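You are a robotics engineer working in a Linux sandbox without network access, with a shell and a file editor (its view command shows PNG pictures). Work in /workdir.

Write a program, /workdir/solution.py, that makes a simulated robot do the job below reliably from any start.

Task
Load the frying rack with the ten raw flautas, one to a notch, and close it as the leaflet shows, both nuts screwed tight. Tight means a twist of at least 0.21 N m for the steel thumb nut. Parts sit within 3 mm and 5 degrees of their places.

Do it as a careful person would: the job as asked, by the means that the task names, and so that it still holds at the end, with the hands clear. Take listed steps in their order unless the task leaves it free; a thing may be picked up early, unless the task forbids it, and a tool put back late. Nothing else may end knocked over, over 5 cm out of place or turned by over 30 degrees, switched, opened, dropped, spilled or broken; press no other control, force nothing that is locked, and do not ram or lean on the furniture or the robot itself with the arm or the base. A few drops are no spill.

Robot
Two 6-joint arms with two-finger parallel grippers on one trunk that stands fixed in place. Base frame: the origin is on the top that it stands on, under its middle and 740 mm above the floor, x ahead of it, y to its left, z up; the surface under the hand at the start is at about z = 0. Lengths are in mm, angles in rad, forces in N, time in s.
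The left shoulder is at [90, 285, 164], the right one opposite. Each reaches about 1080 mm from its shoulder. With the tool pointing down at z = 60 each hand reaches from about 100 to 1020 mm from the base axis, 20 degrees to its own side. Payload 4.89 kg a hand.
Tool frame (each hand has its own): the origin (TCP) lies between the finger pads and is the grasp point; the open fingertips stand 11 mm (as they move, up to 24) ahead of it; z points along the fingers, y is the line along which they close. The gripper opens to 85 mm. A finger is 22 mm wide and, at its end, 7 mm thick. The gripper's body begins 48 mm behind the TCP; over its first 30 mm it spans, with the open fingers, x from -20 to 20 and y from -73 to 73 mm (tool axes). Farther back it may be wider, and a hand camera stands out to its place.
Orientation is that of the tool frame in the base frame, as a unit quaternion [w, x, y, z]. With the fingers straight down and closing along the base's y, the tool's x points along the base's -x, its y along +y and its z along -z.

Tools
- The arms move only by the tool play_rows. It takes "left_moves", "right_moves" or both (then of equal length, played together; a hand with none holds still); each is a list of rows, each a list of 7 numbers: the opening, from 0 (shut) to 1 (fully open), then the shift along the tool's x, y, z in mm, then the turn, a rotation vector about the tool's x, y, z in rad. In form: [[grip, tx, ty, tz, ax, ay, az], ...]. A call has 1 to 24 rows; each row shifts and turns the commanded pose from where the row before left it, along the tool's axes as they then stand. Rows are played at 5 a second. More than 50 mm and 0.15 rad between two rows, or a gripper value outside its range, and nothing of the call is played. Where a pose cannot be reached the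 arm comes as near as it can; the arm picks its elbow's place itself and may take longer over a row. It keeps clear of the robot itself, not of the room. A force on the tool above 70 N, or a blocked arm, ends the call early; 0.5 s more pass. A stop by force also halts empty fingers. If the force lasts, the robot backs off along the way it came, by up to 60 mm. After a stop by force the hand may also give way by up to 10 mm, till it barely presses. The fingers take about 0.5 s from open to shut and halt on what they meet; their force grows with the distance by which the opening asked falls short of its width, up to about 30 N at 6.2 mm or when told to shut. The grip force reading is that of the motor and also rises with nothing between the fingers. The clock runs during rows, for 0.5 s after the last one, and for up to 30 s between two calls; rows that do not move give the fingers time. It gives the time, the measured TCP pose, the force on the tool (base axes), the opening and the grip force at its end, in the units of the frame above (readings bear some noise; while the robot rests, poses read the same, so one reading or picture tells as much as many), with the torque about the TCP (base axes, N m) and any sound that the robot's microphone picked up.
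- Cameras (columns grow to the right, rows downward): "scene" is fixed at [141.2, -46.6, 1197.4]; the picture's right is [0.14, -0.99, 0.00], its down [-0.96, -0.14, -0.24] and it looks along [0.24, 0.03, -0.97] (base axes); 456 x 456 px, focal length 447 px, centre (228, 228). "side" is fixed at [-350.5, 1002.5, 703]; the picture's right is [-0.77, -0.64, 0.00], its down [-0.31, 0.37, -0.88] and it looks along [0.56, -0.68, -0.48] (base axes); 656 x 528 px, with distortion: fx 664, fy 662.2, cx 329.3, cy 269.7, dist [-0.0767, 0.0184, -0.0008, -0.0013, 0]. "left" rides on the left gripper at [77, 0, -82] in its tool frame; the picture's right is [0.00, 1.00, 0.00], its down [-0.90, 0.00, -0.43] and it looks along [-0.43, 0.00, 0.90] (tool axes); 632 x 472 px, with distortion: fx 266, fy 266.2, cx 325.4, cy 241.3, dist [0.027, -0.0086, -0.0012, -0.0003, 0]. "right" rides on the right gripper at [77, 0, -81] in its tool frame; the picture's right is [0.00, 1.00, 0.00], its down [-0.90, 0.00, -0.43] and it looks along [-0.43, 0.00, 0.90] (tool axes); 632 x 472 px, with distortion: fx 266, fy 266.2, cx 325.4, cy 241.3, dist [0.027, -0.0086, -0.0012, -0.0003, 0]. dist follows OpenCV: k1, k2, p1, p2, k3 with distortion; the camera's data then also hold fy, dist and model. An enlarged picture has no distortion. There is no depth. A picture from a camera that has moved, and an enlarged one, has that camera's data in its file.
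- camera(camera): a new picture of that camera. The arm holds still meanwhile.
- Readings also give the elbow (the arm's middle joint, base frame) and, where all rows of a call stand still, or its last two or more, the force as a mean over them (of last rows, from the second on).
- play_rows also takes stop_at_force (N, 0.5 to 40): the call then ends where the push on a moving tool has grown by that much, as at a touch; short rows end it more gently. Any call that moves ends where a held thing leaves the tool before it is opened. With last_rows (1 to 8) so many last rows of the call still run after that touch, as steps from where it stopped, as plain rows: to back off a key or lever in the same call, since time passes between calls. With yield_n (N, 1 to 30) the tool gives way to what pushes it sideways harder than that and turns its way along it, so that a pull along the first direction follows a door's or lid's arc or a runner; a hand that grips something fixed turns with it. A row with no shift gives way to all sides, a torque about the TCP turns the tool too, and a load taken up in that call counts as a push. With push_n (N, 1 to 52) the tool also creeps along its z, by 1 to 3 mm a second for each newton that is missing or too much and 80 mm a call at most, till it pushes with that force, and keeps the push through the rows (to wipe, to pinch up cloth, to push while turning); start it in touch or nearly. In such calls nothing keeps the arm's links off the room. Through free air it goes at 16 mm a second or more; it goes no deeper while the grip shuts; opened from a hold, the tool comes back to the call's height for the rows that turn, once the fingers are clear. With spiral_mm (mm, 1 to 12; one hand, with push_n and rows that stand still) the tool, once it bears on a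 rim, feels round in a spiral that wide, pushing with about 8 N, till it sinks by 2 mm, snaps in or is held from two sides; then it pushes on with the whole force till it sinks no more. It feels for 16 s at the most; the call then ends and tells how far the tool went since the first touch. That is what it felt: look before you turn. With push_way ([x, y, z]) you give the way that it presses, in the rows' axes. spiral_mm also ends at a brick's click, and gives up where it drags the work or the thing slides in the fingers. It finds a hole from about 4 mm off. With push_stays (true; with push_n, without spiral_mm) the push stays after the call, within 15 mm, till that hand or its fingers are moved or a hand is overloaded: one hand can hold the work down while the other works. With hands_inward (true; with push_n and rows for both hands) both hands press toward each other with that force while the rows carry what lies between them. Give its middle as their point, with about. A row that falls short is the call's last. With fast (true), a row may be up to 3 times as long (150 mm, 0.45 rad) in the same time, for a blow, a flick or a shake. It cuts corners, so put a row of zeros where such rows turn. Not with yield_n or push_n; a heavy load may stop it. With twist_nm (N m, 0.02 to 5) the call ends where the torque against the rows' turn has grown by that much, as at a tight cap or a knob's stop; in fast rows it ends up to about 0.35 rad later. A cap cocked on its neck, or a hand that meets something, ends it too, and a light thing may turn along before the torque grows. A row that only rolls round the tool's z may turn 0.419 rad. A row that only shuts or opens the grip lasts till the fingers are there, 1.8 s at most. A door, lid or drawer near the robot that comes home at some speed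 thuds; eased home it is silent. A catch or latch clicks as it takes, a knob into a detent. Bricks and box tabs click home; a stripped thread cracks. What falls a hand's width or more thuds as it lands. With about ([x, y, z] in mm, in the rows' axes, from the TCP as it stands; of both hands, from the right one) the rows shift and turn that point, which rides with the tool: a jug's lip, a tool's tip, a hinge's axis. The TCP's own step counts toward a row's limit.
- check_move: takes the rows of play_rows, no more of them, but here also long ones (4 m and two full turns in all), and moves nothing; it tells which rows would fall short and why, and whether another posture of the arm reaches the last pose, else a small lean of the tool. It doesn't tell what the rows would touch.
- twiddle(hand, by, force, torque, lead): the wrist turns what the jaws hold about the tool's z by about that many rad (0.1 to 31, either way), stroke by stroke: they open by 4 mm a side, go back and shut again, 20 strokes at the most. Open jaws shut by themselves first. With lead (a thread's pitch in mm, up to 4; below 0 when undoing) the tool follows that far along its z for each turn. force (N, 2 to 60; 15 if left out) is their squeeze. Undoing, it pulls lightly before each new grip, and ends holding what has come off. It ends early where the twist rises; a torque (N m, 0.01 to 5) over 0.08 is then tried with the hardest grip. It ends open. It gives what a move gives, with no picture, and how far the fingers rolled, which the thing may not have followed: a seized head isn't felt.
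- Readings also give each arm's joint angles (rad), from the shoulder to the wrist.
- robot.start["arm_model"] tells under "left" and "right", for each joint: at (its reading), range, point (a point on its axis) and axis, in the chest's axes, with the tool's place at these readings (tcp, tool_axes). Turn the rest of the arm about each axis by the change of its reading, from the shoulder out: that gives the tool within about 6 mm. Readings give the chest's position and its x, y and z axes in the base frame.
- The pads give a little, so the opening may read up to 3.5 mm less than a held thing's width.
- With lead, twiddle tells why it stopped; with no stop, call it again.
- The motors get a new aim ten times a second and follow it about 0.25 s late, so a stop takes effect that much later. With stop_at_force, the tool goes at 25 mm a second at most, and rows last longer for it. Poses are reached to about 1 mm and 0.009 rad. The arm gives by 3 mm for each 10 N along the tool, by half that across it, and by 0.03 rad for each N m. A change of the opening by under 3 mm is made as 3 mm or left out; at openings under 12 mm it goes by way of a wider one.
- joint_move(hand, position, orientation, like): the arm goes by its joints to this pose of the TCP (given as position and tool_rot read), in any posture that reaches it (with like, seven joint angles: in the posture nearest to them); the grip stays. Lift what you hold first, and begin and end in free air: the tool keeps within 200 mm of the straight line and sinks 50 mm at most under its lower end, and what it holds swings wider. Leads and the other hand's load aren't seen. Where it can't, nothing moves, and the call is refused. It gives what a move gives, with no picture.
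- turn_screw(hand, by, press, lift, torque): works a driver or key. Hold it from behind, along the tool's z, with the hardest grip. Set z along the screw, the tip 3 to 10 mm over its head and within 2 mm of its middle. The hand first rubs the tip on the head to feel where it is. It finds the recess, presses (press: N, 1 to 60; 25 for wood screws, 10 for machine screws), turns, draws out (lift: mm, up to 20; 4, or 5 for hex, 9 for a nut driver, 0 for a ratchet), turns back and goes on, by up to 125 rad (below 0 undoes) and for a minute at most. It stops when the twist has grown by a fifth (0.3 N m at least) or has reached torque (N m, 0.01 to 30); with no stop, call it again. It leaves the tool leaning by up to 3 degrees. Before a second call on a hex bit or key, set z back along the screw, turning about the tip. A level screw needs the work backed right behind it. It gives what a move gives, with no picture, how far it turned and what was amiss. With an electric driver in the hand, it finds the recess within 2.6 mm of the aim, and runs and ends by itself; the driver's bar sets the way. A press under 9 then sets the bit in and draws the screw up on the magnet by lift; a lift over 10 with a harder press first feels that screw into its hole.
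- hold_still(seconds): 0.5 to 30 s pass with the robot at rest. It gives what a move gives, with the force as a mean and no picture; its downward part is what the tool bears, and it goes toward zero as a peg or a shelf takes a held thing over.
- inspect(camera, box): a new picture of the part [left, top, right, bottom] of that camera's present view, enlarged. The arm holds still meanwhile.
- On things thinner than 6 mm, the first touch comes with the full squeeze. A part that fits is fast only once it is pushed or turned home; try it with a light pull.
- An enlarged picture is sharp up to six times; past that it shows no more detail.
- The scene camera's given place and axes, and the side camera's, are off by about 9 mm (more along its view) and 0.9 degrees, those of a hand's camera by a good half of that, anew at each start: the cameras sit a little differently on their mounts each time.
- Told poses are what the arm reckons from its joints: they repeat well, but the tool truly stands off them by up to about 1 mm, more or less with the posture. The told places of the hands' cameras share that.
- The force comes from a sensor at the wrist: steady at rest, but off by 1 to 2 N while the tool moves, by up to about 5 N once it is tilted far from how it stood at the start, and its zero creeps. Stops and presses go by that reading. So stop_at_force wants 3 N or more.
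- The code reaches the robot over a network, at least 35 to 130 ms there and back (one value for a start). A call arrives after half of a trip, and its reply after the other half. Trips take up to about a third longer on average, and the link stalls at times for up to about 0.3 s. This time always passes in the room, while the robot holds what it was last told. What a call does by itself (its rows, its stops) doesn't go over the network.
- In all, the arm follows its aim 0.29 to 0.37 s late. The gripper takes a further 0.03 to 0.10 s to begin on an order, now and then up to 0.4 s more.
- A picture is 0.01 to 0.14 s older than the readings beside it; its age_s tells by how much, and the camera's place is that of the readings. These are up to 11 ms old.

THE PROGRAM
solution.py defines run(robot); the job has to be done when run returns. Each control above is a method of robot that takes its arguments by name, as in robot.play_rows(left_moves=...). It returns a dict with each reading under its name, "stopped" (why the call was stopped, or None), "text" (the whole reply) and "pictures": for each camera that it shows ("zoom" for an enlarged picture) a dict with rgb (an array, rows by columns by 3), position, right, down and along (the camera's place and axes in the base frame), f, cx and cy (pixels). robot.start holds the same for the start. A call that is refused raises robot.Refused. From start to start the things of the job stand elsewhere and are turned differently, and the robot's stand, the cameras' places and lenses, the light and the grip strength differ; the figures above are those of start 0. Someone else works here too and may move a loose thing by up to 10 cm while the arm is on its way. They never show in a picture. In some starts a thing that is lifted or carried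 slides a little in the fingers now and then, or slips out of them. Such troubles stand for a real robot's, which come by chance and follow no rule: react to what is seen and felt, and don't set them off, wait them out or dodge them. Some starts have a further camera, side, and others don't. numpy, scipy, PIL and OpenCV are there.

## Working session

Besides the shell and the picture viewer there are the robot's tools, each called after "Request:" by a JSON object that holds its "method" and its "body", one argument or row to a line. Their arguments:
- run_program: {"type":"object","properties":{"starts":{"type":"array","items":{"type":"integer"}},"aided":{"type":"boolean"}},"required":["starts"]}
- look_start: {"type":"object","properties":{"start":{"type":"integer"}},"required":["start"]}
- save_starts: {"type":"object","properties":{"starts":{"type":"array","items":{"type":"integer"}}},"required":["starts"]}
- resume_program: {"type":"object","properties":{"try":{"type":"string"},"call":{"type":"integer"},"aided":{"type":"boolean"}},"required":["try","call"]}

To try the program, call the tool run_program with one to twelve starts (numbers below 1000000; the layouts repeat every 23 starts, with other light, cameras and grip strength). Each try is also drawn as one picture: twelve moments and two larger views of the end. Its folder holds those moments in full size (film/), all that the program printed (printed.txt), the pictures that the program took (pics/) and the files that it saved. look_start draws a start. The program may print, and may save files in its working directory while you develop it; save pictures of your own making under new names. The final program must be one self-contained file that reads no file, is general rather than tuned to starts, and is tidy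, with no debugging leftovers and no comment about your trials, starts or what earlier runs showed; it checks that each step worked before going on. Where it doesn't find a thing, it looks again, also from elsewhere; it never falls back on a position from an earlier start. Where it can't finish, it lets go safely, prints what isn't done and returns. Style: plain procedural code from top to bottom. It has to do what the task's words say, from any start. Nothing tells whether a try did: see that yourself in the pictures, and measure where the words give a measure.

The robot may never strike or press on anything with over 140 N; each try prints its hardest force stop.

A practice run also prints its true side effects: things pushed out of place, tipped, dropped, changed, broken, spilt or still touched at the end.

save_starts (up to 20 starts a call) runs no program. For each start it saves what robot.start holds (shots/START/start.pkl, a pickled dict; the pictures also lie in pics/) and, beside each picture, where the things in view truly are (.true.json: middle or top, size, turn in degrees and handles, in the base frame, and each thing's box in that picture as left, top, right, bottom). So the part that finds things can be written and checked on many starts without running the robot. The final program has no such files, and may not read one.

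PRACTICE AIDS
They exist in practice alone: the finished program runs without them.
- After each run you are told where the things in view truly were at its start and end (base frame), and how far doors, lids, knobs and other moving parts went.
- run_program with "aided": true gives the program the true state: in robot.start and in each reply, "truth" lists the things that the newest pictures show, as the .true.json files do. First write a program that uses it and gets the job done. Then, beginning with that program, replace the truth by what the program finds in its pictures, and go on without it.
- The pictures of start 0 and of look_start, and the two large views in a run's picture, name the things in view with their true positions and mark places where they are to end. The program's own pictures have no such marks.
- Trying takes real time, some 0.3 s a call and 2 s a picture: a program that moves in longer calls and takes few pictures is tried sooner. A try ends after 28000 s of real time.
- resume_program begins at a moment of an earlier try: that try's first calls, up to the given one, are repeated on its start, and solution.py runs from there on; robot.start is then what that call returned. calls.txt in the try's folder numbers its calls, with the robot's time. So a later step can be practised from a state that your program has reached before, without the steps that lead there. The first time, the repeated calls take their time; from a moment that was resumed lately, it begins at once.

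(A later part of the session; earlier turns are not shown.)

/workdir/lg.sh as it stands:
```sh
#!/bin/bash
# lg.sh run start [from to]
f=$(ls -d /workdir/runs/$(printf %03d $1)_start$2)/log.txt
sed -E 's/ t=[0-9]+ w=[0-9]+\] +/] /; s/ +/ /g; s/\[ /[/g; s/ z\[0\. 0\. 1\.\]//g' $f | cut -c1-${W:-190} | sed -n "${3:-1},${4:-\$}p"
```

```bash
cd /workdir && wc -l src/* && cat src/f_job.py
```

```text
   96 src/a_geo.py
  153 src/b_shapes.py
  263 src/c_arms.py
  275 src/d_vision.py
  379 src/e_find.py
  654 src/f_job.py
 1820 total
# ---------------------------------------------------------------- taking things
WIDTH = {"flauta": 23.2, "spacer": 22, "nut": 27, "tier": 14, "grid": 44.4, "handle": 18}  # between the pads
SPARE = {"flauta": 14, "spacer": 16, "nut": 15, "tier": 16, "grid": 10, "handle": 22}  # more opening to come near it
RELEASE = {"flauta": 5, "spacer": 8, "nut": 9, "tier": 10, "grid": 8, "handle": 16}  # more opening to let it go
GIVE = {  # how far a part may slide and turn between the pads
    "flauta": (6, 0, 0.8, 0, 0.012, 0), "spacer": (4, 0, 3.5, 0, 0.1, 0), "nut": (4, 0, 3.5, 0, 0.1, 0),
    "tier": (4, 0, 3.5, 0, 0.1, 0), "grid": (4, 0, 3.5, 0.03, 0.1, 0), "handle": (0.7, 0, 3.5, 0.08, 0.004, 0)}
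GRIPS = {  # cost, where the fingertips are along the part, across it and up it, and the hand's pitch
    "flauta": [(0, 20, 0, -4, 0.26), (1, 20, 0, -3, 0.5), (2, 0, 0, -5, 0), (7, 0, 0, -2.5, 0), (8, 34, 0, -4, 0.26),
               (8, -30, 0, -5, 0), (11, 30, 0, -2.5, 0), (12, 52, 0, -3, 0), (13, 52, 0, -3, -0.4)]
    + [(14 + 2 * z + x / 15, x, 0, z, 0) for z in (0, 1.5, 3) for x in (0, 30)],
    "tier": [(abs(x) / 6 + 0.7 * (z + 3) + 20 * abs(pitch), x, 0, z, pitch)
             for x, z, pitch in itertools.product((0, -25, 25, -45, 45), (-3, 1.5, 4), (0, -0.3, 0.3))],
    "grid": [(3 * abs(n) + 0.7 * (z + 3) + 20 * abs(pitch), x, n * ROD_PITCH, z, pitch)
             for x, n, z, pitch in itertools.product((-22.5, 22.5), range(-2, 3), (-3, 1, 2.4), (0, -0.3, 0.3))],
    "handle": [(abs(x) / 5 + 0.4 * (z + 14) + 20 * abs(pitch), x, 0, z, pitch)
               for x, z, pitch in itertools.product((0, -20, 20), (-10, -3), (0, -0.3, 0.3))]}
SOFT_GRIP = 21.7  # the opening that holds a flauta without denting it
PITCHES = (-0.73, 1.02)  # between which the hand keeps off the table
FITTING = {"spacer": (-0.4, 1.1), "nut": (-0.05, 0.05)}  # pitches at which the hand can put these on a post


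def holds(part):
    if part["kind"] == "flauta":
        return reading("grip_force") > 1.5 or reading("width") > S["opening"][S["hand"]] + 1
    return abs(reading("width") - part["width"]) < 4.5


def shut_on(part):
    """Shuts the fingers on a part. A flauta is thinner from some sides; the opening is made to suit it."""
    set_opening(SOFT_GRIP if part["kind"] == "flauta" else 0)
    while part["kind"] == "flauta" and reading("grip_force") < 3 and S["opening"][S["hand"]] > SOFT_GRIP - 2:
        opening = S["opening"][S["hand"]] - (5 - reading("grip_force")) / 4.5
        set_opening(opening + 6)
        set_opening(opening)


def upright_pitch(axis):
    """The hand's pitch at which a spacer or nut stands upright, by its axis in the tool's frame."""
    return np.arctan2(axis[0], -axis[2])


def fits_as_held(kind, axis):
    """Whether a part that is held with this axis can go straight into the rack. The wrist has to turn a nut, and a
    spacer can't be aimed well if the camera sees it from the side."""
    return kind not in SMALL or FITTING[kind][0] < upright_pitch(axis) < FITTING[kind][1]


def detour(kind, axis):
    """The cost of the leaning and the new grips that follow once a spacer or nut is held with this axis."""
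    axis = -axis if kind == "spacer" and axis[2] > 0 else axis
    pitch = upright_pitch(axis)
    if PITCHES[0] < pitch < PITCHES[1]:
        return 0 if abs(pitch) < 0.03 else abs(pitch) + (1 if fits_as_held(kind, axis) else 2)
    return 5 if PITCHES[0] - np.pi / 2 < pitch < PITCHES[1] + np.pi / 2 else 12


def small_grips(part):
    """Ways to take a spacer or nut: from any side if it stands; if it lies, across its axis or else by its ends."""
    def fingertips(tip, yaw):
        T, lowest = pointing(tip, yaw, pitch), floor + 2.5 + 11 * abs(np.sin(pitch))
        return T @ shift(x=max(lowest - tip[2], 0) / T[2, 0]) if stands and pitch else raised(T, lowest)

    kind, middle, axis = part["kind"], place_of(part), part["frame"][:3, 2]
    width, floor, stands = WIDTH[kind], part_skin(part)[:, 2].min(), abs(axis[2]) > 0.98
    yaws = np.arange(24) * np.pi / 12 if stands else np.arctan2(axis[1], axis[0]) + np.array([0, np.pi])
    for yaw, pitch in itertools.product(yaws, (0, 0.3, 0.5, 0.7, 0.9, 1, -0.3, -0.5, -0.66)):
        hand = pointing(middle, yaw, pitch)[:3, :3]
        cost = abs(pitch) + detour(kind, axis @ hand)
        if stands:
            yield cost, fingertips(middle + [0, 0, 3 if kind == "spacer" else -3], yaw), width
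            continue
        yield cost, fingertips(middle + 5 * hand[:, 2], yaw), width
        for aside, roll, depth in itertools.product((-11, 0, 11), (-0.45, 0, 0.45), (4, 1)):
            tips = fingertips(middle + aside * axis + depth * hand[:, 2], yaw)
            cost = abs(pitch) + abs(roll) + abs(aside) / 7 + 13 - depth
            yield cost, nudged(tips, part["frame"], [0, 0, 0, 0, 0, roll]), width
        centre, length = (middle, 30) if kind == "spacer" else (middle - 4 * axis, 20)
        for rise in (0, 4, 7) if abs(axis[2]) < 0.2 else ():
            yield abs(pitch) + 8 + rise, fingertips(centre + [0, 0, rise], yaw + np.pi / 2), length


def grips(part):
    """Ways to take a part: their cost, the tool frame as shifted to the fingertips, and the width between the pads.
    Flautas and the handle's bar are round, so the hand may roll about them."""
    kind, frame, rolls = part["kind"], part["frame"], [(0, 0)]
    if kind in SMALL:
        return list(small_grips(part))
    rolled = roll_of(frame)
    if kind == "flauta":
        rolls = [(12 * abs(roll), roll - rolled) for roll in (0, -0.4, 0.4)]
    if kind == "handle":
        frame, rolls = frame @ shift(z=BAR), [(12 * abs(roll - rolled), roll - rolled) for roll in (0, -0.2, 0.2)]
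    angles = np.array([0, np.pi]) + (np.pi / 2 if kind == "grid" else 0)
    return [(cost + more, frame @ turn(x=roll) @ turn(z=angle) @ pointing(tips, 0, pitch), WIDTH[kind])
            for cost, *tips, pitch in GRIPS[kind] for more, roll in rolls for angle in angles]


def effort(T):
    """How awkward a tool frame is for the working arm."""
    arm = posture(T)
    return 99.0 if arm is None else 0.12 * arm[1] ** 2 + norm(T[:2, 3] - shoulder()[:2]) / 700


def best_first(options, room):
    """Goes through options that begin with their cost, the cheapest first. The function room gives an option's
    clearance; a small one adds to its cost, and none rules it out."""
    waiting, options = [], sorted((option for option in options if option[0] < 50), key=lambda option: option[0])
    for option in options + [(np.inf,)]:
        waiting.sort(key=lambda entry: entry[0])
        while waiting and waiting[0][0] <= option[0]:
            yield waiting.pop(0)[1]
        free = room(option) if option[0] < np.inf else 0
        if free > 1:
            waiting.append((option[0] + 4 / min(free, 10) - 0.4, option))


def hands_for(parts):
    """Puts the hands to work in turn, first the one that suits these parts."""
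    sides = np.array([place_of(part)[1] for part in parts])
    left_first = sides.max() > -100 if parts[0]["kind"] == "flauta" else sides.mean() > 150
    for hand in ("left", "right") if left_first else ("right", "left"):
        use(hand, wide=max(sides * SIDE[hand]) > 200)
        yield hand


def way_in(frames, opening, solids):
    """The least clearance of the empty hand at these tool frames and on its way to the first of them."""
    free = np.inf
    for T in frames + [frames[0] @ shift(z=-back) for back in (25, 60, 130)]:
        free = min(free, clearance(T, opening, solids)) if free > 1 else free
    return free


def choose_grip(parts):
    """The part to take, the tool frame to take it with and its width there, with a hand opened for it; or None.
    The more setbacks a step has had, the more chance has a say, so that the same grip isn't tried over and over."""
    random = np.random.default_rng(S["setbacks"])
    for hand in hands_for(parts):
        options = []
        for part in parts:
            for (cost, tips, width), tight in itertools.product(grips(part), (False, True)):
                grip = raised(tips, 2.2 + 11 * abs(tips[2, 0])) @ shift(z=-fingertip(width))
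                cost += effort(grip) + 2 * part.get("failures", 0) + 5 * tight
                cost += random.uniform(0, 3 * np.clip(S["setbacks"] - 1, 0, 4))
                options.append((cost, part, grip, width, width + (5.5 if tight else SPARE[part["kind"]])))
        for _, part, grip, width, opening in itertools.islice(
                best_first(options, lambda option: way_in([option[2]], option[4], obstacles(option[1]))), 150):
            if abs(opening - S["opening"][hand]) > 0.1:
                set_opening(opening)
            if reachable(*(grip @ shift(z=z) for z in (-130, -60, 6))):
                return part, grip, width
    return None


def drag(part):
    """Draws a part out of a spot that is too tight for the fingers, with their shut tips pressed lightly on its top."""
    points = part_skin(part)
    middle = points[norm((points - place_of(part))[:, :2]) < 20]
    top, things = np.append(place_of(part)[:2], middle[:, 2].max()), obstacles(part)[1:]
    ways = [30 * np.array([np.cos(angle), np.sin(angle), 0]) for angle in np.arange(12) * np.pi / 6]
    ways = [way for way in ways if min(gap(points + share * way + [0, 0, 3], things) for share in (0.3, 0.6, 1)) > -1]
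    forget(part)
    for _ in hands_for([part]):
        options, solids = [], obstacles()
        for way, yaw, pitch in itertools.product(ways, np.arange(8) * np.pi / 4, (0, 0.4, 0.8)):
            T = pointing(top + [0, 0, 11 * np.sin(pitch)], yaw, pitch) @ shift(x=-11 * bool(pitch), z=-fingertip(0))
            room = gap((top + 2 * way)[None], things, 60)
            options.append((effort(T) + 2 * pitch - room / 8, T, way))
        set_opening(0)
        for _, T, way in itertools.islice(
                best_first(options, lambda option: way_in([option[1], shift(*option[2]) @ option[1]], 0, solids)), 60):
            if reachable(T @ shift(z=-130), T, shift(*way) @ T):
                travel(T @ shift(z=-60))
                if not feel(shift(z=5) @ T, 4) and feel(shift(z=-4) @ T, 3, step=0.6):
                    feel(shift(*way[:2], -1) @ aim(), 10, step=2.5)
                return


def take(parts):
    """Takes the handiest of these parts."""
    choice, kind = choose_grip(parts), parts[0]["kind"]
    if not choice or choice[0].get("failures", 0) > 2:
        drag(choice[0] if choice else parts[0])
        raise Setback("the fingers had no room round a " + kind)
    part, grip, width = choice
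    on_part, pictures = inverse(part["frame"]) @ grip, []
    part.update(failures=part.get("failures", 0) + 1, width=width, tries=0)
    travel(grip @ shift(z=-130))
    for back, slack in ((130, 4.0), (45, 1.5)):
        if pictures and feel(grip @ shift(z=-back), 5):
            raise Setback("the hand met something above the " + kind)
        pictures.append(shoot(part_skin(part), 35 if kind in SMALL else 18))
        if not refit(part, pictures, slack):
            forget(part)
            raise Setback("the %s isn't where it was" % kind)
        grip = part["frame"] @ on_part
    move(grip @ shift(z=-40))
    if feel(grip @ shift(z=4 * (kind == "handle")), 4, step=3.5) and (inverse(grip) @ tool())[2, 3] < -2.5:
        raise Setback("the fingers met something beside the " + kind)
    opening = S["opening"][S["hand"]]
    shut_on(part)
    if not holds(part):
        set_opening(opening)
        raise Setback("the fingers missed the " + kind)
    in_hand = inverse(on_part)
    in_hand[[0, 2], 3] = apply(inverse(tool()), place_of(part))[[0, 2]]
    if kind in SMALL and width == WIDTH[kind]:
        axis = in_hand[:3, 2] * (-1 if kind == "spacer" and in_hand[2, 2] > 0 else 1)
        in_hand = shift(in_hand[0, 3], 0, in_hand[2, 3]) @ turn(y=np.arctan2(axis[0], axis[2]))
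    if kind == "flauta":
        in_hand = in_hand @ turn(x=np.arctan(in_hand[1, 2] / in_hand[1, 1]))
    part["taken at"], part["in hand"], S["held"], S["searches"] = aim(), in_hand, part, 0
    lifted = shift(z=0 if kind in SMALL else 80 if kind in PLATES and place_of(part)[2] > 40 else 12) @ aim()
    move(lifted, lifted @ shift(z=-100 if kind in SMALL else -40))


def look_in_hand(picture):
    """Sees whether the held part has slid between the fingers, and where to. Of a flauta only the half before the
    fingers shows well, and only its slide along itself matters."""
    part = S["held"]
    kind, about, covers = part["kind"], tool() @ shift(z=fingertip(part["width"]) - 6), []
    if kind == "flauta":
        about, covers = part["frame"], [dict(box(-50, 50, -30, 30, -60, 60), frame=about @ shift(x=-55))]
    give, play_in_grip = np.array(GIVE[kind]), np.array([0, 0.15, 0, 0.002, 0, 0.002])
    kept = fit(part, [picture], 0.1 * give + play_in_grip, about, covers)
    slid = fit(dict(part, frame=shift(z=-give[2]) @ part["frame"]), [picture], give + play_in_grip, about, covers)
    found = slid if slid["likeness"] > kept["likeness"] + 0.1 else kept
    if found["likeness"] > 0.25:
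        part.update({"frame": found["frame"], "in hand": inverse(tool()) @ found["frame"]})
    return found["likeness"] > 0.25


def let_go():
    set_opening(S["held"]["width"] + RELEASE[S["held"]["kind"]])
    S["held"] = None


# ---------------------------------------------------------------- putting things down
THREAD_START = 8.0  # how far above its seat a nut begins to bite
SEAM = 89.5  # the height on the posts at which the thread ends and parts may catch
PITCH_OF_THREAD = 1.25  # mm a turn
TWIST, LEAST_TWIST = 0.32, 0.26  # N m; the second will do if the pads don't hold for the first


def free_spots(part):
    """Tool frames, with their costs, that put the held spacer or nut on the table as nearly upright as can be."""
    in_hand, things = part["in hand"], obstacles()[1:]
    pitches = upright_pitch(in_hand[:3, 2]) + np.array([0, 1, -1, 2, -2]) * np.pi / 2
    T = pointing([0, 0, 0], 0, np.clip(next(p for p in pitches if PITCHES[0] - 0.15 < p < PITCHES[1] + 0.15), *PITCHES))
    lowest = min(apply(T @ in_hand, kind_skin(part["kind"]))[:, 2].min(),
                 apply(T, hand_skin(part["width"]))[:, 2].min() - 0.5)
    T = shift(*-apply(T, in_hand[:3, 3])[:2], -lowest) @ T
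    for x, y in itertools.product(range(200, 480, 25), range(-510, 60, 25)):
        free = gap(np.array([[x, y, 10.0]]), things, 80)
        for yaw in np.arange(8) * np.pi / 4 if free > 30 else ():
            goal = flat(x, y, 0, yaw) @ T
            yield effort(goal) + np.hypot(x - 330, y + 200) / 250 + 120 / free, goal


def handy(part, solids):
    """Whether a spacer or nut is so placed that the hand has ample room for one of the best grips on it."""
    ways = grips(part)
    least = min(cost for cost, _, _ in ways)
    frames = (tips @ shift(z=-fingertip(width)) for cost, tips, width in ways if cost < least + 0.2)
< truncated lines 273-336 >
..."The turn of the held part on its seat that suits the arm best, and how far above the seat it is let go."""
    def room(option):
        width, strokes = WIDTH[kind] + RELEASE[kind], (0.8, -0.8) if kind == "nut" else ()
        free = clearance(option[1], width, solids) + (1 if kind == "flauta" else 0)
        way = [shift(z=z) @ option[1] for z in (15, 40, 80)] + [option[1] @ turn(z=angle) for angle in strokes]
        return min([free] + [clearance(T, width, solids) + 2 for T in way if free > 1])

    part = S["held"]
    kind, solids, options = part["kind"], obstacles(), []
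    angles = np.arange(0, 6.28, np.pi / 12 if kind in SMALL else np.pi)
    for angle, drop in itertools.product(angles, range(0, 24, 2) if kind == "spacer" else [0]):
        goal = shift(z=drop) @ S["rack"]["frame"] @ seat @ turn(z=angle) @ inverse(part["in hand"])
        if norm(lean_and_yaw(goal)[0]) < FITTING.get(kind, PITCHES)[1]:
            options.append((effort(goal) + drop / 10, goal, seat @ turn(z=angle), drop))
    for _, goal, turned, drop in itertools.islice(best_first(options, room), 30):
        if reachable(shift(z=120) @ goal, goal):
            return turned, drop
    return None


def over_seat(part, seat, rise, aside=(0.0, 0.0)):
    """The tool frame that has the part so far above its seat, and aside along x and y."""
    return shift(*aside, rise) @ S["rack"]["frame"] @ seat @ inverse(part["in hand"])


def height_over(seat):
    return place_of(S["held"])[2] - apply(S["rack"]["frame"], seat[:3, 3])[2]


def slide_down(seat, rises, rest):
    """Lowers the held part along the posts, through these rises, till it bears at about the rise rest. Where it
    catches, it is rubbed to and fro under a light push, each time along another line. A plate that catches with one
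    end turns between the fingers before the force grows much; the torque tells, and it mustn't go on till it wedges."""
    def lopsided():
        return part["kind"] in PLATES and norm((reading("wrist_torque") - level)[:2]) > 0.2

    def bears():
        return reading("force")[2] - hanging[2] > 2 or lopsided()

    part, hanging, level = S["held"], reading("force"), reading("wrist_torque")
    aside, strokes, last_free = np.zeros(2), 0, rises[0] + 3
    for rise in rises:
        strokes_so_far = strokes
        while feel(over_seat(part, seat, rise, aside), 3, step=2.0) or bears():
            caught, first = height_over(seat), strokes
            while strokes == first or bears():
                strokes += 1
                near_enough = 0 if strokes < 5 else 6 if strokes < 13 else 40 if part["kind"] == "spacer" else 12
                if caught < rest + near_enough:
                    return
                if strokes > 16 or lopsided() and rest + 8 < caught < last_free - 8:
                    raise Setback("the %s catches on a post" % part["kind"])
                way = (1.7 + 0.1 * strokes) * np.array([np.cos(2.4 * strokes), np.sin(2.4 * strokes)])
                play([over_seat(part, seat, caught - 1.5, aside + np.sin(phase) * way)
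                      for phase in np.arange(11) * np.pi / 5])
            aside += 0.12 * (reading("force") - hanging)[:2]
        if strokes == strokes_so_far:
            last_free = rise
    if rises[-1] > rest:
        feel(over_seat(part, seat, rest - 3, aside), 3, step=1.0)


def put_in(seat, drop):
    """Lowers the held part onto its seat in the rack, or to drop above it, and lets it go."""
    part = S["held"]
    kind, underside = part["kind"], apply(seat, kind_skin(part["kind"]))[:, 2].min()
    high, low = POST_TOP + 40 - underside, 24 if kind == "flauta" else POST_TOP + 10 - underside
    part["tries"] += 1
    part["bound for"] = seat
    travel(over_seat(part, seat, high))
    for rise, slack, margin in ((high, 2.0, 90), (low, 0.8, 50)):
        if rise == low and feel(over_seat(part, seat, low), 4):
            raise Setback("the %s met something above the rack" % kind)
        picture = shoot(part_skin(part), margin)
        follow_rack(picture, slack, kind != "flauta")
        if not look_in_hand(picture) and rise == low and S["setbacks"] < 4:
            raise Setback("the %s doesn't show between the fingers" % kind)
    S["rack is"] = "known"
    move(over_seat(part, seat, low - 3))
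    if kind == "flauta":
        feel(over_seat(part, seat, 0), 3, step=2.0)
        if height_over(seat) > 9:
            raise Setback("the flauta didn't go into its notch")
    else:
        rest = THREAD_START if kind == "nut" else drop
        last = rest if drop > 3 else rest + 4
        stops = np.array([POST_TOP - 2, POST_TOP - 6, SEAM + 3, SEAM - 1.5, SEAM - 5]) - underside
        if kind in PLATES:
            stops = np.linspace(stops[0], stops[-1], 10)
        slide_down(seat, [*stops[stops > last + 1], last], rest)
    if kind != "nut":
        let_go()
    S["held"] = None
    count_as_seated(part)
    if kind != "nut":
        move(over_seat(part, seat, max(low + 25, 70)))


def count_as_seated(part):
    """Takes a part to be on the seat that it was bound for, till a look tells otherwise."""
    seat = part.pop("bound for")
    part.update(seat=seat, frame=S["rack"]["frame"] @ seat, placings=part.get("placings", 0) + 1, askew=False)
    if part["kind"] != "nut":
        S["to confirm"] = [other for other in parts_of(part["kind"]) if "seat" in other and (
            other is part or part["kind"] == "flauta" and abs(other["seat"][2, 3] - seat[2, 3]) < 1)]


def confirm():
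    """Sees that the parts just placed sit on their seats, from up to three sides; one that doesn't is loose again."""
    kind = S["to confirm"][0]["kind"]
    points = np.concatenate([part_skin(part) for part in S["to confirm"]])
    for twist in (None, 0.0, 0.9):
        picture = shoot(points, 50) if twist is None else look_at(points.mean(0), 280, 130, twist)
        if picture:
            follow_rack(picture, 1.5, False)
            found = [as_seen(part, picture, 1.5 if twist is None else 3.5) for part in S["to confirm"]]
            astray = [(part, seen) for part, seen in zip(S["to confirm"], found) if not sits(part, seen)]
            S["to confirm"] = [part for part, _ in astray]
        if not S["to confirm"]:
            return
    S["to confirm"] = []
    for part, seen in astray:
        part.update({"frame": seen["frame"], "askew": True, "bound for": part.pop("seat")})
        if seen["likeness"] < least_likeness(kind) - 0.1:
            forget(part)
    raise Setback("a %s isn't on its seat" % kind)


def as_seen(part, picture, slack):
    """A part that counts as seated, as a picture shows it. The ends of a plate may have stayed up the posts."""
    others, rises = solids_but(part), np.arange(0, POST_TOP + 5 - place_of(part)[2], 5)
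    seen = fitted(dict(part, askew=False), [picture], slack, others)
    if part["kind"] not in PLATES:
        return seen
    frames = [part["frame"] @ shift(z=(a + b) / 2) @ turn(y=np.arctan((a - b) / 2 / POST))
              for a, b in itertools.product(rises, repeat=2)]
    frames.sort(key=lambda T: -likeness(picture, dict(part, frame=T, play=2.5), others))
    stuck = likeliest_first(fit(dict(part, frame=T), [picture], [3, 3, 3, 0.08, 0.015, 0.02], T, others)
                            for T in frames[:6])[0]
    return stuck if stuck["likeness"] > seen["likeness"] + 0.08 else seen


def sits(part, seen):
    """Whether a part is seen where it counts as seated. Notches and posts leave it play in one direction at most."""
    error = abs(inverse(part["frame"]) @ seen["frame"])
    (along, across, up), tilt = error[:3, 3], error[2, 0] * (part["kind"] in PLATES)
    return (seen["likeness"] > least_likeness(part["kind"]) - 0.2 and along < 1.8 + 0.6 * part["placings"]
            and across < 5 and up < 3.5 and tilt < 0.025)


def twiddle(by, twist):
    """Turns the nut between the fingers by so many rad, or till it is tight. Gives whether the twist got there."""
    reply = call("twiddle", hand=S["hand"], by=by, force=15, torque=twist, lead=np.copysign(PITCH_OF_THREAD, by))
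    S["opening"][S["hand"]], S["aim"][S["hand"]] = float(reading("width")), tool()
    return "torque" in (reply["stopped"] or "")


def screw_on(nut):
    """Gives the nut that was last put on a post some turns. It is tight once the twist is reached on its seat."""
    if "rise" in nut:
        over = over_seat(nut, nut["seat"], 70)
        if norm(tool()[:3, 3] - over[:3, 3]) > 15:
            travel(over)
        set_opening(WIDTH["nut"] + SPARE["nut"])
        picture = shoot(part_skin(nut), 60)
        follow_rack(picture, 1.0, True)
        lifted = dict(nut, frame=shift(z=nut["rise"]) @ nut["frame"])
        seen = fit(lifted, [picture], [0.7, 0.7, 2.5, 0, 0, 0], others=solids_but(nut))
        if seen["likeness"] < 0.35:
            forget(nut)
            raise Setback("the nut isn't on its post")
        nut["rise"] = place_of(seen)[2] - place_of(nut)[2]
        if nut["stopped"] and nut["rise"] < 2.5:
            nut["tight"] = True
            return
        grip = seen["frame"] @ inverse(nut["in hand"])
        move(shift(z=25) @ grip)
        if feel(grip, 4, step=3.5):
            raise Setback("the fingers met something beside the nut")
        if nut["stopped"]:
            twiddle(-6, TWIST)
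    nut.update(rise=nut.get("rise", THREAD_START), stopped=False, rounds=nut.get("rounds", 0) + 1)
    before = tool()[2, 3]
    nut["stopped"] = twiddle(25, TWIST if nut["rounds"] < 6 else LEAST_TWIST)
    nut["rise"] = max(nut["rise"] + tool()[2, 3] - before, 0)
    move(over_seat(nut, nut["seat"], 70))


# ---------------------------------------------------------------- the job

def leaflet():
    """What goes into the rack, in its order: the kind of each part and its seat in the rack's frame. The notches are
    filled from the right, so that no flauta is carried over the others."""
    def flautas(z):
        return [("flauta", flat(x, 0, z, np.pi / 2)) for x in NOTCHES[::1 if S["rack"]["frame"][1, 0] > 0 else -1]]

    def pair(kind, z):
        return [(kind, shift(x, 0, z)) for x in (-POST, POST)]

    return (flautas(25.5) + pair("spacer", 28.5) + [("tier", shift(z=43.5))] + flautas(63.5) + pair("spacer", 66.5)
            + [("grid", shift(z=81.5)), ("handle", shift(z=89.5))] + pair("nut", 108.5))


def steps_left():
    done = [part["seat"][:3, 3] for part in S["parts"] if "seat" in part and part.get("tight", part["kind"] != "nut")]
    return [(kind, seat) for kind, seat in leaflet() if not any(norm(seat[:3, 3] - place) < 1 for place in done)]


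def work_on(kind, seat):
    """Does what comes next on the way to getting a part of this kind onto its seat."""
    if S["rack is"] == "lost":
        if S["held"] and kind in PLATES:
            set_down()
        find_rack()
    if S["to confirm"]:
        return confirm()
    for nut in parts_of("nut"):
        if "seat" in nut and not nut.get("tight"):
            return screw_on(nut)
    if not S["held"]:
        if kind in S["to seek"] or not loose(kind):
            S["searches"] += 1
            search(SMALL if kind in SMALL else PLATES if kind in PLATES else [kind], [kind], True)
        if not loose(kind):
            S["not found"].append(kind)
            if S["not found"].count(kind) > 2:
                raise GiveUp("no %s is to be found" % kind)
            raise Setback("no %s was seen" % kind)
        in_the_way = [part for part in loose(kind) if distance(SHAPES["base"][0], apply(
            inverse(S["rack"]["frame"]), part_skin(part) * [1, 1, 0])).min() < 8]
        take(in_the_way or loose(kind))
    choice = S["held"]["tries"] < 3 and fits_as_held(kind, S["held"]["in hand"][:3, 2]) and choose_seat(seat)
    if choice:
        put_in(*choice)
    else:
        set_down()


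def back_off():
    """Takes the hand out of whatever it was doing. A part that was lost right over its seat may well be on it."""
    part = S["held"]
    over_it = part and "bound for" in part and norm((S["rack"]["frame"] @ part["bound for"] - part["frame"])[:2, 3]) < 6
    if part and not holds(part):
        S["held"] = None
        if over_it:
            part.update(rise=THREAD_START, stopped=False)
            count_as_seated(part)
        else:
            forget(part)
    elif part and part["tries"] == (1 if part["kind"] in PLATES else 2):
        S["rack is"] = "lost"
    ways_out = [raised(aim(), 190), aim() @ shift(z=-70)][::1 if over_it else -1] if aim()[2, 3] < 190 else []
    for T in itertools.islice(filter(passes, ways_out), 1):
        play(route([T], 15.0))


def set_up(robot):
    start = robot.start
    rack = dict(kind="base", frame=shift(340, 20))
    S.update(robot=robot, reading=start, hand="right", held=None, parts=[], rack=rack, aim={}, floor={},
             opening={hand: FULL_OPENING for hand in SIDE}, mount={hand: np.eye(4) for hand in SIDE},
             shoulders={hand: np.add(start["arm_model"][hand]["point"][0], start["chest position"]) for hand in SIDE})
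    S.update({"to confirm": [], "to seek": set(), "last seen": {}, "not found": [], "searches": 0, "rack is": "lost"})
    S["lens"] = {hand: start["pictures"][hand] for hand in SIDE}


def survey():
    """Calibrates both cameras and finds all parts."""
    use("right")
    find_rack()
    if missing("base"):
        S["parts"].append(S["rack"])
    calibrate()
    search(PLATES, PLATES, False)
    find_under(loose(*PLATES), "tray")
    search(SMALL, SMALL, False)
    use("left")
    calibrate()
    search(["flauta"], ["flauta"], False)
    find_under(loose("flauta"), "board")
    S["homes"] = [dict(part) for part in loose("flauta", *PLATES)]
    S["rack is"] = "known"


def load_and_close():
    attempts, setbacks, troubled = [], [], False
    while steps_left():
        step = len(steps_left())
        attempts.append(step)
        S["setbacks"] = setbacks.count(step)
        if attempts.count(step) > 20:
            raise GiveUp("a %s wouldn't go into its place" % steps_left()[0][0])
        try:
            if troubled:
                back_off()
            troubled = False
            if "homes" not in S:
                survey()
            work_on(*steps_left()[0])
        except Setback as setback:
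            print("Trying again:", setback)
            setbacks.append(step)
            troubled = True


def stand_clear():
    """Puts down what is still held and takes both hands aside."""
    for _ in range(3):
        try:
            back_off()
            if S["held"]:
                set_down()
            use("left")
            return use("right")
        except (GiveUp, Setback) as why:
            print("The hands aren't clear yet:", why)


def run(robot):
    set_up(robot)
    try:
        load_and_close()
        print("The rack is loaded and closed, and both nuts are tight.")
    except GiveUp as why:
        print("Stopped, as %s. Not yet in place: %s." % (why, ", ".join(kind for kind, _ in steps_left())))
    stand_clear()
```

```bash
cd /workdir && W=230 ./lg.sh 42 224 530 680
```

```text
[558] feel -> False at [314. 27.6 181. ] F[-0.4 0.8 -3.2] M[-0.08 -0.05 -0.03] w17.6 g32.7 err[-0.06 0.06 -0.45]
[559] feel -> True at [313.8 27.3 176. ] F[0. 0.2 -2.6] M[0.04 0.05 -0.02] w17.6 g32.4 err[-0.26 -0.24 1.55]
[559] slide_down -> height -1.5
[560] set_opening -> 34 None at [313.8 27.3 175.9] F[-0.5 0.2 0. ] M[-0.02 -0.06 -0.01] w34.1 g0.0
[561] ==== FILL nut [-122. 0. 108.5]
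[562] follow_rack -> pic111 base[315.2 27.2 0.3] yaw-14. L0.68
[562] sits -> True handle L0.78 [-0.14 -0.07 -0.27]
[562] ==== FILL nut [-122. 0. 108.5]
[563] set_opening -> 42 None at [313.9 27.5 247.5] F[-0.2 0.3 -0.2] M[-0.01 -0.02 -0.02] w42.0 g0.1
[570] choose_grip -> right [nut[117.3 -246.5 14.2] yaw0.0 L0.75, T[120.7 -240.6 33.4] yaw1.05 lean[-0.26 0.15], 27]
[572] travel -> T[139.9 -207.3 157.6] yaw1.05 lean[-0.26 0.15]
[573] refit -> True [pic112] nut[117.4 -246.8 13.5] yaw0.0 L0.93
[574] feel -> False at [126.6 -229.7 75.5] F[-1.3 -0.4 0.3] M[0.11 -0.16 0.01] w42.0 g0.0 err[-0.86 -0.37 -0.26]
[575] refit -> True [pic112, pic113] nut[117.4 -246.7 14.3] yaw0.1 L0.85
[577] feel -> False at [119.9 -240.6 34.1] F[-1.6 -0.1 0.4] M[0.06 -0.21 0.02] w42.0 g0.0 err[-0.9 0.16 0.61]
[578] set_opening -> 0 None at [119.9 -240.6 34.1] F[-1.7 -0.1 0.2] M[0.06 -0.18 0.01] w26.0 g32.2
[579] set_down
[580] look_in_hand -> True pic114 [0.17 -0.35 21.12] rot[297. 0. -955.] kept 0.84 slid 0.86 [-0.55 -0.28 22.14]
[584] travel -> T[304.8 -489.3 94.1] yaw-0.79 lean[0.21 0.21]
[585] feel -> False at [304.6 -489.3 39.9] F[-0.5 0.2 -0.4] M[-0.01 -0.09 -0.01] w26.0 g32.2 err[-0.19 0. -0.22]
[586] feel -> True at [304.9 -489.6 33.9] F[-0.5 0.5 0.6] M[-0.02 -0.08 0.02] w26.0 g32.5 err[0.11 -0.3 3.78]
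[587] set_opening -> 36 None at [304.9 -489.6 33.9] F[-0.6 0.6 0.3] M[-0.05 -0.09 0.01] w36.0 g0.1
[588] ==== FILL nut [-122. 0. 108.5]
[589] set_opening -> 42 None at [319.2 -503.9 100.7] F[-0.6 0.5 -0.4] M[-0.03 -0.07 -0.02] w42.0 g0.0
[590] choose_grip -> right [nut[300.1 -485.3 13.8] yaw-45.1 z[-0. 0. 1.] L0.85, T[300.1 -485.3 34.1] yaw-0.79 lean[-0. -0.], 27]
[592] travel -> T[300.1 -485.3 164.1] yaw-0.79 lean[-0. -0.]
[593] refit -> True [pic115] nut[300.1 -484.7 14. ] yaw-45.1 z[-0. 0. 1.] L0.89
[594] feel -> False at [300. -485.1 79.4] F[-0.2 0.6 0.1] M[-0.06 -0.02 -0.01] w42.0 g0.1 err[-0.09 -0.39 0.16]
[595] refit -> True [pic115, pic116] nut[300. -484.7 14.4] yaw-45.1 z[-0. 0. 1.] L0.88
[597] feel -> False at [299.9 -485. 34.8] F[-0.2 0.5 0.1] M[-0.05 -0.02 0.02] w42.0 g0.1 err[-0.05 -0.28 0.16]
[598] set_opening -> 0 None at [299.8 -485. 34.8] F[-0.3 0.4 0.3] M[-0.01 -0.01 0.02] w26.0 g32.8
[600] choose_seat -> [F[-122. 0. 108.5], 0]
[600] put_in F[-122. 0. 108.5] 0
[602] travel -> T[197.4 58.4 191.7] yaw0.00 lean[0. -0.]
[603] follow_rack -> pic117 base[314.2 27.2 0.2] yaw-15. L0.73
[603] look_in_hand -> True pic117 [0.06 -0.21 20.6 ] rot[4. -0. -1000.] kept 0.80 slid 0.82 [-0.65 -0.17 21.55]
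[604] feel -> False at [197.9 58.6 161.2] F[-0.2 0.5 -0.6] M[-0.05 0. 0.01] w26.0 g32.6 err[1.37 -0.32 -0.6 ]
[605] follow_rack -> pic118 base[315.2 27.4 0.1] yaw-14. L0.81
[605] look_in_hand -> True pic118 [0.02 -0.34 20.65] rot[5. -0. -1000.] kept 0.86 slid 0.87 [-0.31 -0.31 21.08]
[607] feel -> True at [197.4 59.1 150.4] F[-1.2 1.3 -0.9] M[-0.03 -0.03 0. ] w26.0 g32.7 err[0.09 0.27 0.68]
[608] rub False at [197.6 59.2 149.6] F[-0.5 0.7 -0.4] M[-0.03 -0.02 0. ] w26.0 g32.5 [0.29 0.37 0.7 ]
[609] feel -> False at [197.5 59. 150.4] F[-0.4 0.7 -0.4] M[-0.07 -0.04 -0.01] w26.0 g32.4 err[0.23 0.17 0.68]
[610] feel -> False at [197.3 59.1 146.3] F[-0.4 0.3 -0.6] M[0. -0.03 0. ] w26.0 g32.4 err[0.03 0.27 0.58]
[611] feel -> False at [197.4 59.2 141.9] F[-0.3 0.6 -0.4] M[-0.05 -0.03 -0.01] w26.0 g32.7 err[0.13 0.37 0.68]
[612] feel -> True at [197. 59.3 137.2] F[-0.8 0.1 0. ] M[-0.03 0. 0. ] w26.0 g32.9 err[-0.27 0.47 2.98]
[612] slide_down -> height 8.0
[612] ==== FILL nut [-122. 0. 108.5]
[613] twiddle {'by': 25, 'force': 15, 'torque': 0.32, 'lead': np.float64(1.25)} {'stopped': None, 'fingers rolled': 17.279, 'strokes': 7} [195.8 58.7 133. ] [-0.2 0.5 -0.2] [-0.08 -0.01 -0.01] 39.3
[614] screw_on -> rise 3.8 stopped False tight None L0.87
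[614] ==== FILL nut [-122. 0. 108.5]
[615] set_opening -> 42 None at [197. 58.8 199.2] F[-0.3 0.5 -0.6] M[-0.05 -0.03 -0.03] w42.0 g0.2
[616] follow_rack -> pic119 base[314.8 27.3 0.2] yaw-14. L0.75
[618] feel -> False at [197. 59. 133.1] F[-0.4 0.5 0. ] M[-0.04 -0.04 0. ] w42.0 g0.0 err[0.44 -0.19 -0.21]
[619] twiddle {'by': 25, 'force': 15, 'torque': 0.32, 'lead': np.float64(1.25)} {'stopped': None, 'fingers rolled': 17.279, 'strokes': 7} [195.8 59.2 129.4] [-0.3 0.5 -0.2] [-0.06 -0.03 0. ] 39.3
[620] screw_on -> rise 0.3 stopped False tight None L0.87
[620] ==== FILL nut [-122. 0. 108.5]
[621] set_opening -> 42 None at [196.9 58.3 199.1] F[-0.1 0.2 -0.2] M[0. -0.01 -0.01] w42.0 g0.0
[622] follow_rack -> pic120 base[314.4 26.8 0.1] yaw-14. L0.78
[624] feel -> False at [195.9 58.6 129.9] F[-0.2 0.3 0.2] M[-0.02 -0.02 0. ] w42.0 g0.0 err[-0.28 0.04 -0.15]
[625] twiddle {'by': 25, 'force': 15, 'torque': 0.32, 'lead': np.float64(1.25)} {'stopped': 'the twist at the wrist rose to the torque asked for', 'fingers rolled': 3.037, 'strokes': 4} [195.8 58.4 129.4] [-0.5 0.6 -0.1] [-0.06 -0
[626] screw_on -> rise 0.3 stopped True tight None L0.89
[626] ==== FILL nut [-122. 0. 108.5]
[627] set_opening -> 42 None at [196.4 57.7 199.4] F[-0.2 0. -0.3] M[0.03 -0.02 -0.02] w42.4 g0.1
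[628] follow_rack -> pic121 base[314.5 26.8 0.2] yaw-14. L0.80
[628] screw_on -> rise 0.3 stopped True tight True L0.85
[628] ==== FILL nut [122. 0. 108.5]
[634] choose_grip -> right [nut[238.2 -373. 21.9] yaw-0.0 L0.76, T[244.8 -371.2 41.1] yaw0.26 lean[-0.08 0.29], 27]
[636] travel -> T[281.9 -361.3 165.3] yaw0.26 lean[-0.08 0.29]
[637] refit -> True [pic122] nut[238.1 -373. 21.1] yaw0.0 L0.93
[638] feel -> False at [256.9 -367.9 83.6] F[-0.8 0. 0.4] M[0.04 -0.13 0. ] w42.4 g0.1 err[-0.65 -0.09 0.25]
[639] refit -> True [pic122, pic123] nut[238.2 -373.1 22.5] yaw0.1 L0.80
[641] feel -> False at [244.4 -371.5 41.9] F[-0.9 -0.4 0.4] M[0.09 -0.14 -0.01] w42.4 g0.0 err[-0.43 -0.21 0.19]
[642] set_opening -> 0 None at [244.5 -371.5 41.9] F[-1.1 -0.1 0.3] M[0.05 -0.16 0.01] w26.0 g32.7
[643] set_down
[644] look_in_hand -> True pic124 [-0.02 -0.29 20.57] rot[289. -0. -957.] kept 0.86 slid 0.88 [-0.59 -0.22 21.46]
[647] travel -> T[304.4 -489. 93.7] yaw-0.79 lean[0.21 0.21]
[648] feel -> False at [304. -489. 40.1] F[-0.3 0.2 -0.2] M[-0.01 -0.05 0.01] w26.0 g32.9 err[-0.4 -0.01 0.41]
[649] feel -> True at [303.9 -489. 33.5] F[0. 0.2 0.9] M[0.01 -0.03 0.02] w26.0 g32.7 err[-0.5 -0.01 3.81]
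[650] set_opening -> 36 None at [303.9 -489. 33.4] F[0. 0.4 0.6] M[-0.04 -0.02 0.03] w36.0 g0.0
[651] ==== FILL nut [122. 0. 108.5]
[652] set_opening -> 42 None at [318.2 -503.4 100.8] F[-0.4 0.3 0. ] M[0. -0.06 0. ] w42.0 g0.1
[653] choose_grip -> right [nut[299.6 -485.1 13.7] yaw-44.9 z[-0. 0. 1.] L0.80, T[299.6 -485.1 34. ] yaw-0.79 lean[-0. -0.], 27]
[655] travel -> T[299.6 -485.1 164. ] yaw-0.79 lean[-0. -0.]
[656] refit -> True [pic125] nut[299.7 -484.9 13.4] yaw-44.9 z[-0. 0. 1.] L0.90
[657] feel -> False at [298.7 -485.4 80. ] F[-0.3 0.8 0.4] M[-0.08 -0.04 0. ] w42.0 g0.0 err[-1.03 -0.49 1.34]
[658] refit -> True [pic125, pic126] nut[299.5 -484.9 14.2] yaw-44.8 z[-0. 0. 1.] L0.86
[660] feel -> False at [298.5 -485.2 34.3] F[-0.1 0.5 0.3] M[-0.04 -0.01 0. ] w42.0 g0.0 err[-0.98 -0.32 -0.23]
[661] set_opening -> 0 None at [298.5 -485.2 34.3] F[-0.1 0.7 0. ] M[-0.06 -0.01 -0.01] w26.0 g33.0
[663] choose_seat -> [F[122. 0. 108.5], 0]
[663] put_in F[122. 0. 108.5] 0
[665] STOP stopped in row 10 (right hand): the held thing left the tool; the commanded pose is now the measured one [358. -267.4 179.3] [-0.3 0.6 -0.1]
[665] SOUND heard thud
[665] travel raised Setback the nut left the fingers
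[665] put_in raised Setback the nut left the fingers
[665] back_off
[665] forget nut[358.4 -267.5 159.2] yaw-24.2 z[0. -0. 1.] L0.86
[667] ==== FILL nut [122. 0. 108.5]
[670] travel -> T[400.9 -239.3 294. ] yaw0.47 lean[-0.11 0.22]
[671] look_at -> pic127 [358.4 -267.5 0. ]
[671] candidates -> nut 0: 
[671] candidates -> nut 70: 
[674] travel -> T[530. -372.2 294. ] yaw0.09 lean[-0.02 0.25]
[675] look_at -> pic128 [480. -382.5 0. ]
[675] candidates -> nut 0: 
[675] candidates -> nut 70: 
[678] travel -> T[519.6 -120.4 294. ] yaw0.57 lean[-0.13 0.21]
[679] look_at -> pic129 [480. -152.5 0. ]
[679] candidates -> nut 0: [453. 37. 22.]0.31 [452. 30. 22.]0.29
[679] candidates -> nut 70: [544. -92. 13.]0.47 [550. -44. 14.]0.47 [544. -84. 13.]0.45 [542. -72. 13.]0.43 [560. -86. 15.]0.41 [560. -86. 14.]0.41 [544. -104. 14.]0.39 [542. -45. 15.]0.39 [575. -84. 14.]0.38 [565. -135. 13.]0.37 
[682] travel -> T[387.9 -151.9 273.5] yaw1.27 lean[-0.47 0.14]
[683] look_at -> pic130 [358.4 -267.5 0. ]
[683] candidates -> nut 0: 
[683] candidates -> nut 70: 
[686] travel -> T[408.9 -504.6 294. ] yaw-0.25 lean[0.06 0.24]
[687] look_at -> pic131 [358.4 -497.5 0. ]
[687] candidates -> nut 0: [250. -552. 14.]0.26 [445. -606. 14.]0.25
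[687] candidates -> nut 70: 
[690] travel -> T[385. 6. 294.] yaw0.91 lean[-0.2 0.15]
[691] look_at -> pic132 [358.4 -37.5 0. ]
[691] candidates -> nut 0: [330. -34. 96.]0.26
[691] candidates -> nut 70: [588. -44. 15.]0.61 [563. -64. 15.]0.57 [567. -42. 15.]0.52 [585. -42. 13.]0.47 [579. -51. 15.]0.44 [573. -42. 14.]0.43 [572. -62. 13.]0.42 [564. -69. 13.]0.32 [588. -49. 14.]0.32 [556. -51. 13.]0.30 [5
[694] travel -> T[203.6 -359. 294. ] yaw0.36 lean[-0.09 0.23]
[695] look_at -> pic133 [158.3 -382.5 0. ]
[695] candidates -> nut 0: [115. -362. 14.]0.36 [66. -363. 14.]0.34 [122. -333. 14.]0.30 [58. -360. 14.]0.29 [105. -460. 14.]0.29 [24. -329. 14.]0.28 [44. -335. 16.]0.27 [38. -334. 15.]0.27 [35. -353. 14.]0.27
[698] travel -> T[197. -359.2 107.1] yaw-0.08 lean[0.04 0.52]
[699] look_at -> pic134 [116.34 -359.86 14.52]
[699] candidates -> nut 0.5237850715443955: [97. -370. 12.]0.32 [95. -361. 13.]0.30 [110. -381. 14.]0.30 [91. -369. 15.]0.29 [115. -378. 14.]0.28 [103. -372. 6.]0.28 [93. -372. 15.]0.27 [114. -378. 12.]0.27 [102. -371. 14.]0.26
[699] candidates -> nut 30.523785071544395: [106. -388. 15.]0.32 [89. -361. 15.]0.32 [97. -369. 13.]0.29 [91. -369. 15.]0.29 [95. -375. 15.]0.28 [115. -378. 14.]0.28 [100. -369. 14.]0.27 [114. -378. 13.]0.27 [92. -378. 14.]0.26
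[699] note nut[116.3 -359.9 14.5] yaw89.7 z[0.96 -0.27 -0.1 ] L0.54 -> False ['nut[95.6 -351.2 9.4] yaw1.5 z[-0.43 0.11 0.9 ] L0.12', 'nut[97.7 -359.9 17.1] yaw-0.9 z[-0.14 -0.19 0.97] L0.12']
[702] travel -> T[201.4 -320.5 105. ] yaw0.06 lean[-0.03 0.52]
[703] look_at -> pic135 [121.68 -332.4 12.44]
[703] candidates -> nut -1.5647364687497802: [81. -382. 13.]0.43 [92. -375. 13.]0.35 [102. -384. 12.]0.34 [100. -384. 15.]0.32 [97. -391. 15.]0.28 [81. -379. 14.]0.28 [86. -370. 15.]0.28 [114. -380. 14.]0.27 [84. -370. 15.]0.27
[703] candidates -> nut 28.43526353125022: [81. -382. 14.]0.42 [97. -385. 14.]0.32 [90. -375. 14.]0.31 [83. -392. 14.]0.29 [86. -370. 16.]0.29 [81. -379. 15.]0.28 [114. -380. 14.]0.27 [111. -381. 16.]0.27 [103. -387. 15.]0.26 [95.
[703] note nut[121.7 -332.4 12.4] yaw85.5 z[-0.95 0.3 0.1 ] L0.45 -> False ['nut[111.8 -342.5 13.5] yaw-26.1 z[-0.85 0.36 -0.4 ] L0.06', 'nut[122.1 -333. 18.3] yaw88.8 z[-0.95 0.29 0.1 ] L0.06']
[703] candidates -> nut 70: [107. -362. 14.]0.60 [100. -352. 14.]0.48 [53. -336. 14.]0.42 [36. -332. 13.]0.36 [117. -357. 13.]0.33 [112. -465. 13.]0.33 [65. -340. 14.]0.31 [70. -364. 14.]0.28 [40. -334. 15.]0.28 [80. -346. 14.]0.2
[706] travel -> T[80.4 -258. 106.5] yaw0.91 lean[-0.41 0.32]
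[707] look_at -> pic136 [36.96 -325.92 13.91]
[707] candidates -> nut -0.08954287295827612: 
[707] candidates -> nut 29.910457127041724: [17. -360. 15.]0.30
[707] note nut[37. -325.9 13.9] yaw133.0 z[0.32 0.94 0.07] L0.57 -> False ['nut[35.4 -332.7 20.1] yaw-18.4 z[0.31 0.95 -0. ] L0.11', 'nut[37.3 -325.9 13.9] yaw-5.7 z[0.32 0.94 0.07] L0.09']
[710] travel -> T[195. -331. 88.2] yaw0.14 lean[-0.1 0.71]
[711] look_at -> pic137 [99.87 -351.87 13.4 ]
[711] candidates -> nut -0.5997968606996729: [83. -369. 15.]0.28 [94. -384. 13.]0.27 [89. -370. 15.]0.25 [106. -377. 7.]0.25
[711] candidates -> nut 29.400203139300327: [77. -378. 12.]0.33 [102. -392. 12.]0.29 [84. -369. 16.]0.27 [94. -384. 13.]0.27 [91. -377. 12.]0.26
[711] note nut[99.9 -351.9 13.4] yaw73.4 z[0.28 0.96 0. ] L0.48 -> False ['nut[78.6 -373.9 24.4] yaw80.3 z[-0.68 0.73 0.09] L0.23', 'nut[89.9 -371.1 21. ] yaw79.5 z[-0.74 0.63 0.25] L0.07']
[714] travel -> T[190.1 -49. 278.1] yaw1.22 lean[-0.42 0.15]
[715] look_at -> pic138 [158.3 -152.5 0. ]
[715] candidates -> nut 0: [24. -2. 14.]0.28
[715] candidates -> nut 70: [26. -3. 14.]0.27
[718] travel -> T[529.4 -592.6 294. ] yaw-0.36 lean[0.09 0.23]
[719] look_at -> pic139 [480. -580. 0.]
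```

```bash
cd /workdir && sed -n 225,300p src/f_job.py
```

```text
    give, play_in_grip = np.array(GIVE[kind]), np.array([0, 0.15, 0, 0.002, 0, 0.002])
    kept = fit(part, [picture], 0.1 * give + play_in_grip, about, covers)
    slid = fit(dict(part, frame=shift(z=-give[2]) @ part["frame"]), [picture], give + play_in_grip, about, covers)
    found = slid if slid["likeness"] > kept["likeness"] + 0.1 else kept
    if found["likeness"] > 0.25:
        part.update({"frame": found["frame"], "in hand": inverse(tool()) @ found["frame"]})
    return found["likeness"] > 0.25


def let_go():
    set_opening(S["held"]["width"] + RELEASE[S["held"]["kind"]])
    S["held"] = None


# ---------------------------------------------------------------- putting things down
THREAD_START = 8.0  # how far above its seat a nut begins to bite
SEAM = 89.5  # the height on the posts at which the thread ends and parts may catch
PITCH_OF_THREAD = 1.25  # mm a turn
TWIST, LEAST_TWIST = 0.32, 0.26  # N m; the second will do if the pads don't hold for the first


def free_spots(part):
    """Tool frames, with their costs, that put the held spacer or nut on the table as nearly upright as can be."""
    in_hand, things = part["in hand"], obstacles()[1:]
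    pitches = upright_pitch(in_hand[:3, 2]) + np.array([0, 1, -1, 2, -2]) * np.pi / 2
    T = pointing([0, 0, 0], 0, np.clip(next(p for p in pitches if PITCHES[0] - 0.15 < p < PITCHES[1] + 0.15), *PITCHES))
    lowest = min(apply(T @ in_hand, kind_skin(part["kind"]))[:, 2].min(),
                 apply(T, hand_skin(part["width"]))[:, 2].min() - 0.5)
    T = shift(*-apply(T, in_hand[:3, 3])[:2], -lowest) @ T
    for x, y in itertools.product(range(200, 480, 25), range(-510, 60, 25)):
        free = gap(np.array([[x, y, 10.0]]), things, 80)
        for yaw in np.arange(8) * np.pi / 4 if free > 30 else ():
            goal = flat(x, y, 0, yaw) @ T
            yield effort(goal) + np.hypot(x - 330, y + 200) / 250 + 120 / free, goal


def handy(part, solids):
    """Whether a spacer or nut is so placed that the hand has ample room for one of the best grips on it."""
    ways = grips(part)
    least = min(cost for cost, _, _ in ways)
    frames = (tips @ shift(z=-fingertip(width)) for cost, tips, width in ways if cost < least + 0.2)
    return any(way_in([T], WIDTH[part["kind"]] + SPARE[part["kind"]], solids) > 8 and effort(T) < 1.2 for T in frames)


def tipped(roll):
    """How the handle's frame moves as it is tipped over a long edge of its plate."""
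    return nudged(np.eye(4), shift(y=-12.5 * np.sign(roll)), [0, 0, 0, roll, 0, 0])


def handle_spots(part):
    """Tool frames, with their costs, that stand the held handle on the table or the tray. One that was taken lying is
    put down a little tipped, and falls back on its plate."""
    ground, yaws = [TABLE] + solids_of(parts_of("tray")), np.arange(16) * np.pi / 8
    for x, y, z, yaw in itertools.product(range(200, 480, 30), range(-480, 60, 30), (0, 8, 20), yaws):
        frame = flat(x, y, z, yaw)
        feet = apply(frame, [[along, across, 0] for along in (-85, 85) for across in (-12, 12)])
        if abs(np.min([distance(solid, feet) for solid in ground], 0)).max() < 3:
            for roll in (0, -0.15, 0.15):
                T = frame @ tipped(roll) @ inverse(part["in hand"])
                yield effort(T) + 6 * norm(lean_and_yaw(T)[0]) ** 2 + np.hypot(x - 350, y + 250) / 100, T


def home_spots(part):
    """Tool frames, with their costs, that put the held flauta, tier or grid where one of its kind has lain."""
    for home, angle in itertools.product(S["homes"], (0, np.pi)):
        if home["kind"] == part["kind"]:
            T = home["frame"] @ turn(z=angle) @ inverse(part["in hand"])
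            yield effort(T) + 6 * norm(lean_and_yaw(T)[0]) ** 2, T


def set_down():
    """Puts the held part down for a new grip; back where it was taken only if no other spot suits."""
    def room(option):
        T, width = option[1], part["width"] + RELEASE[kind]
        if kind not in SMALL:
            return clearance(shift(z=6) @ T, width, [TABLE] + things, True)
```

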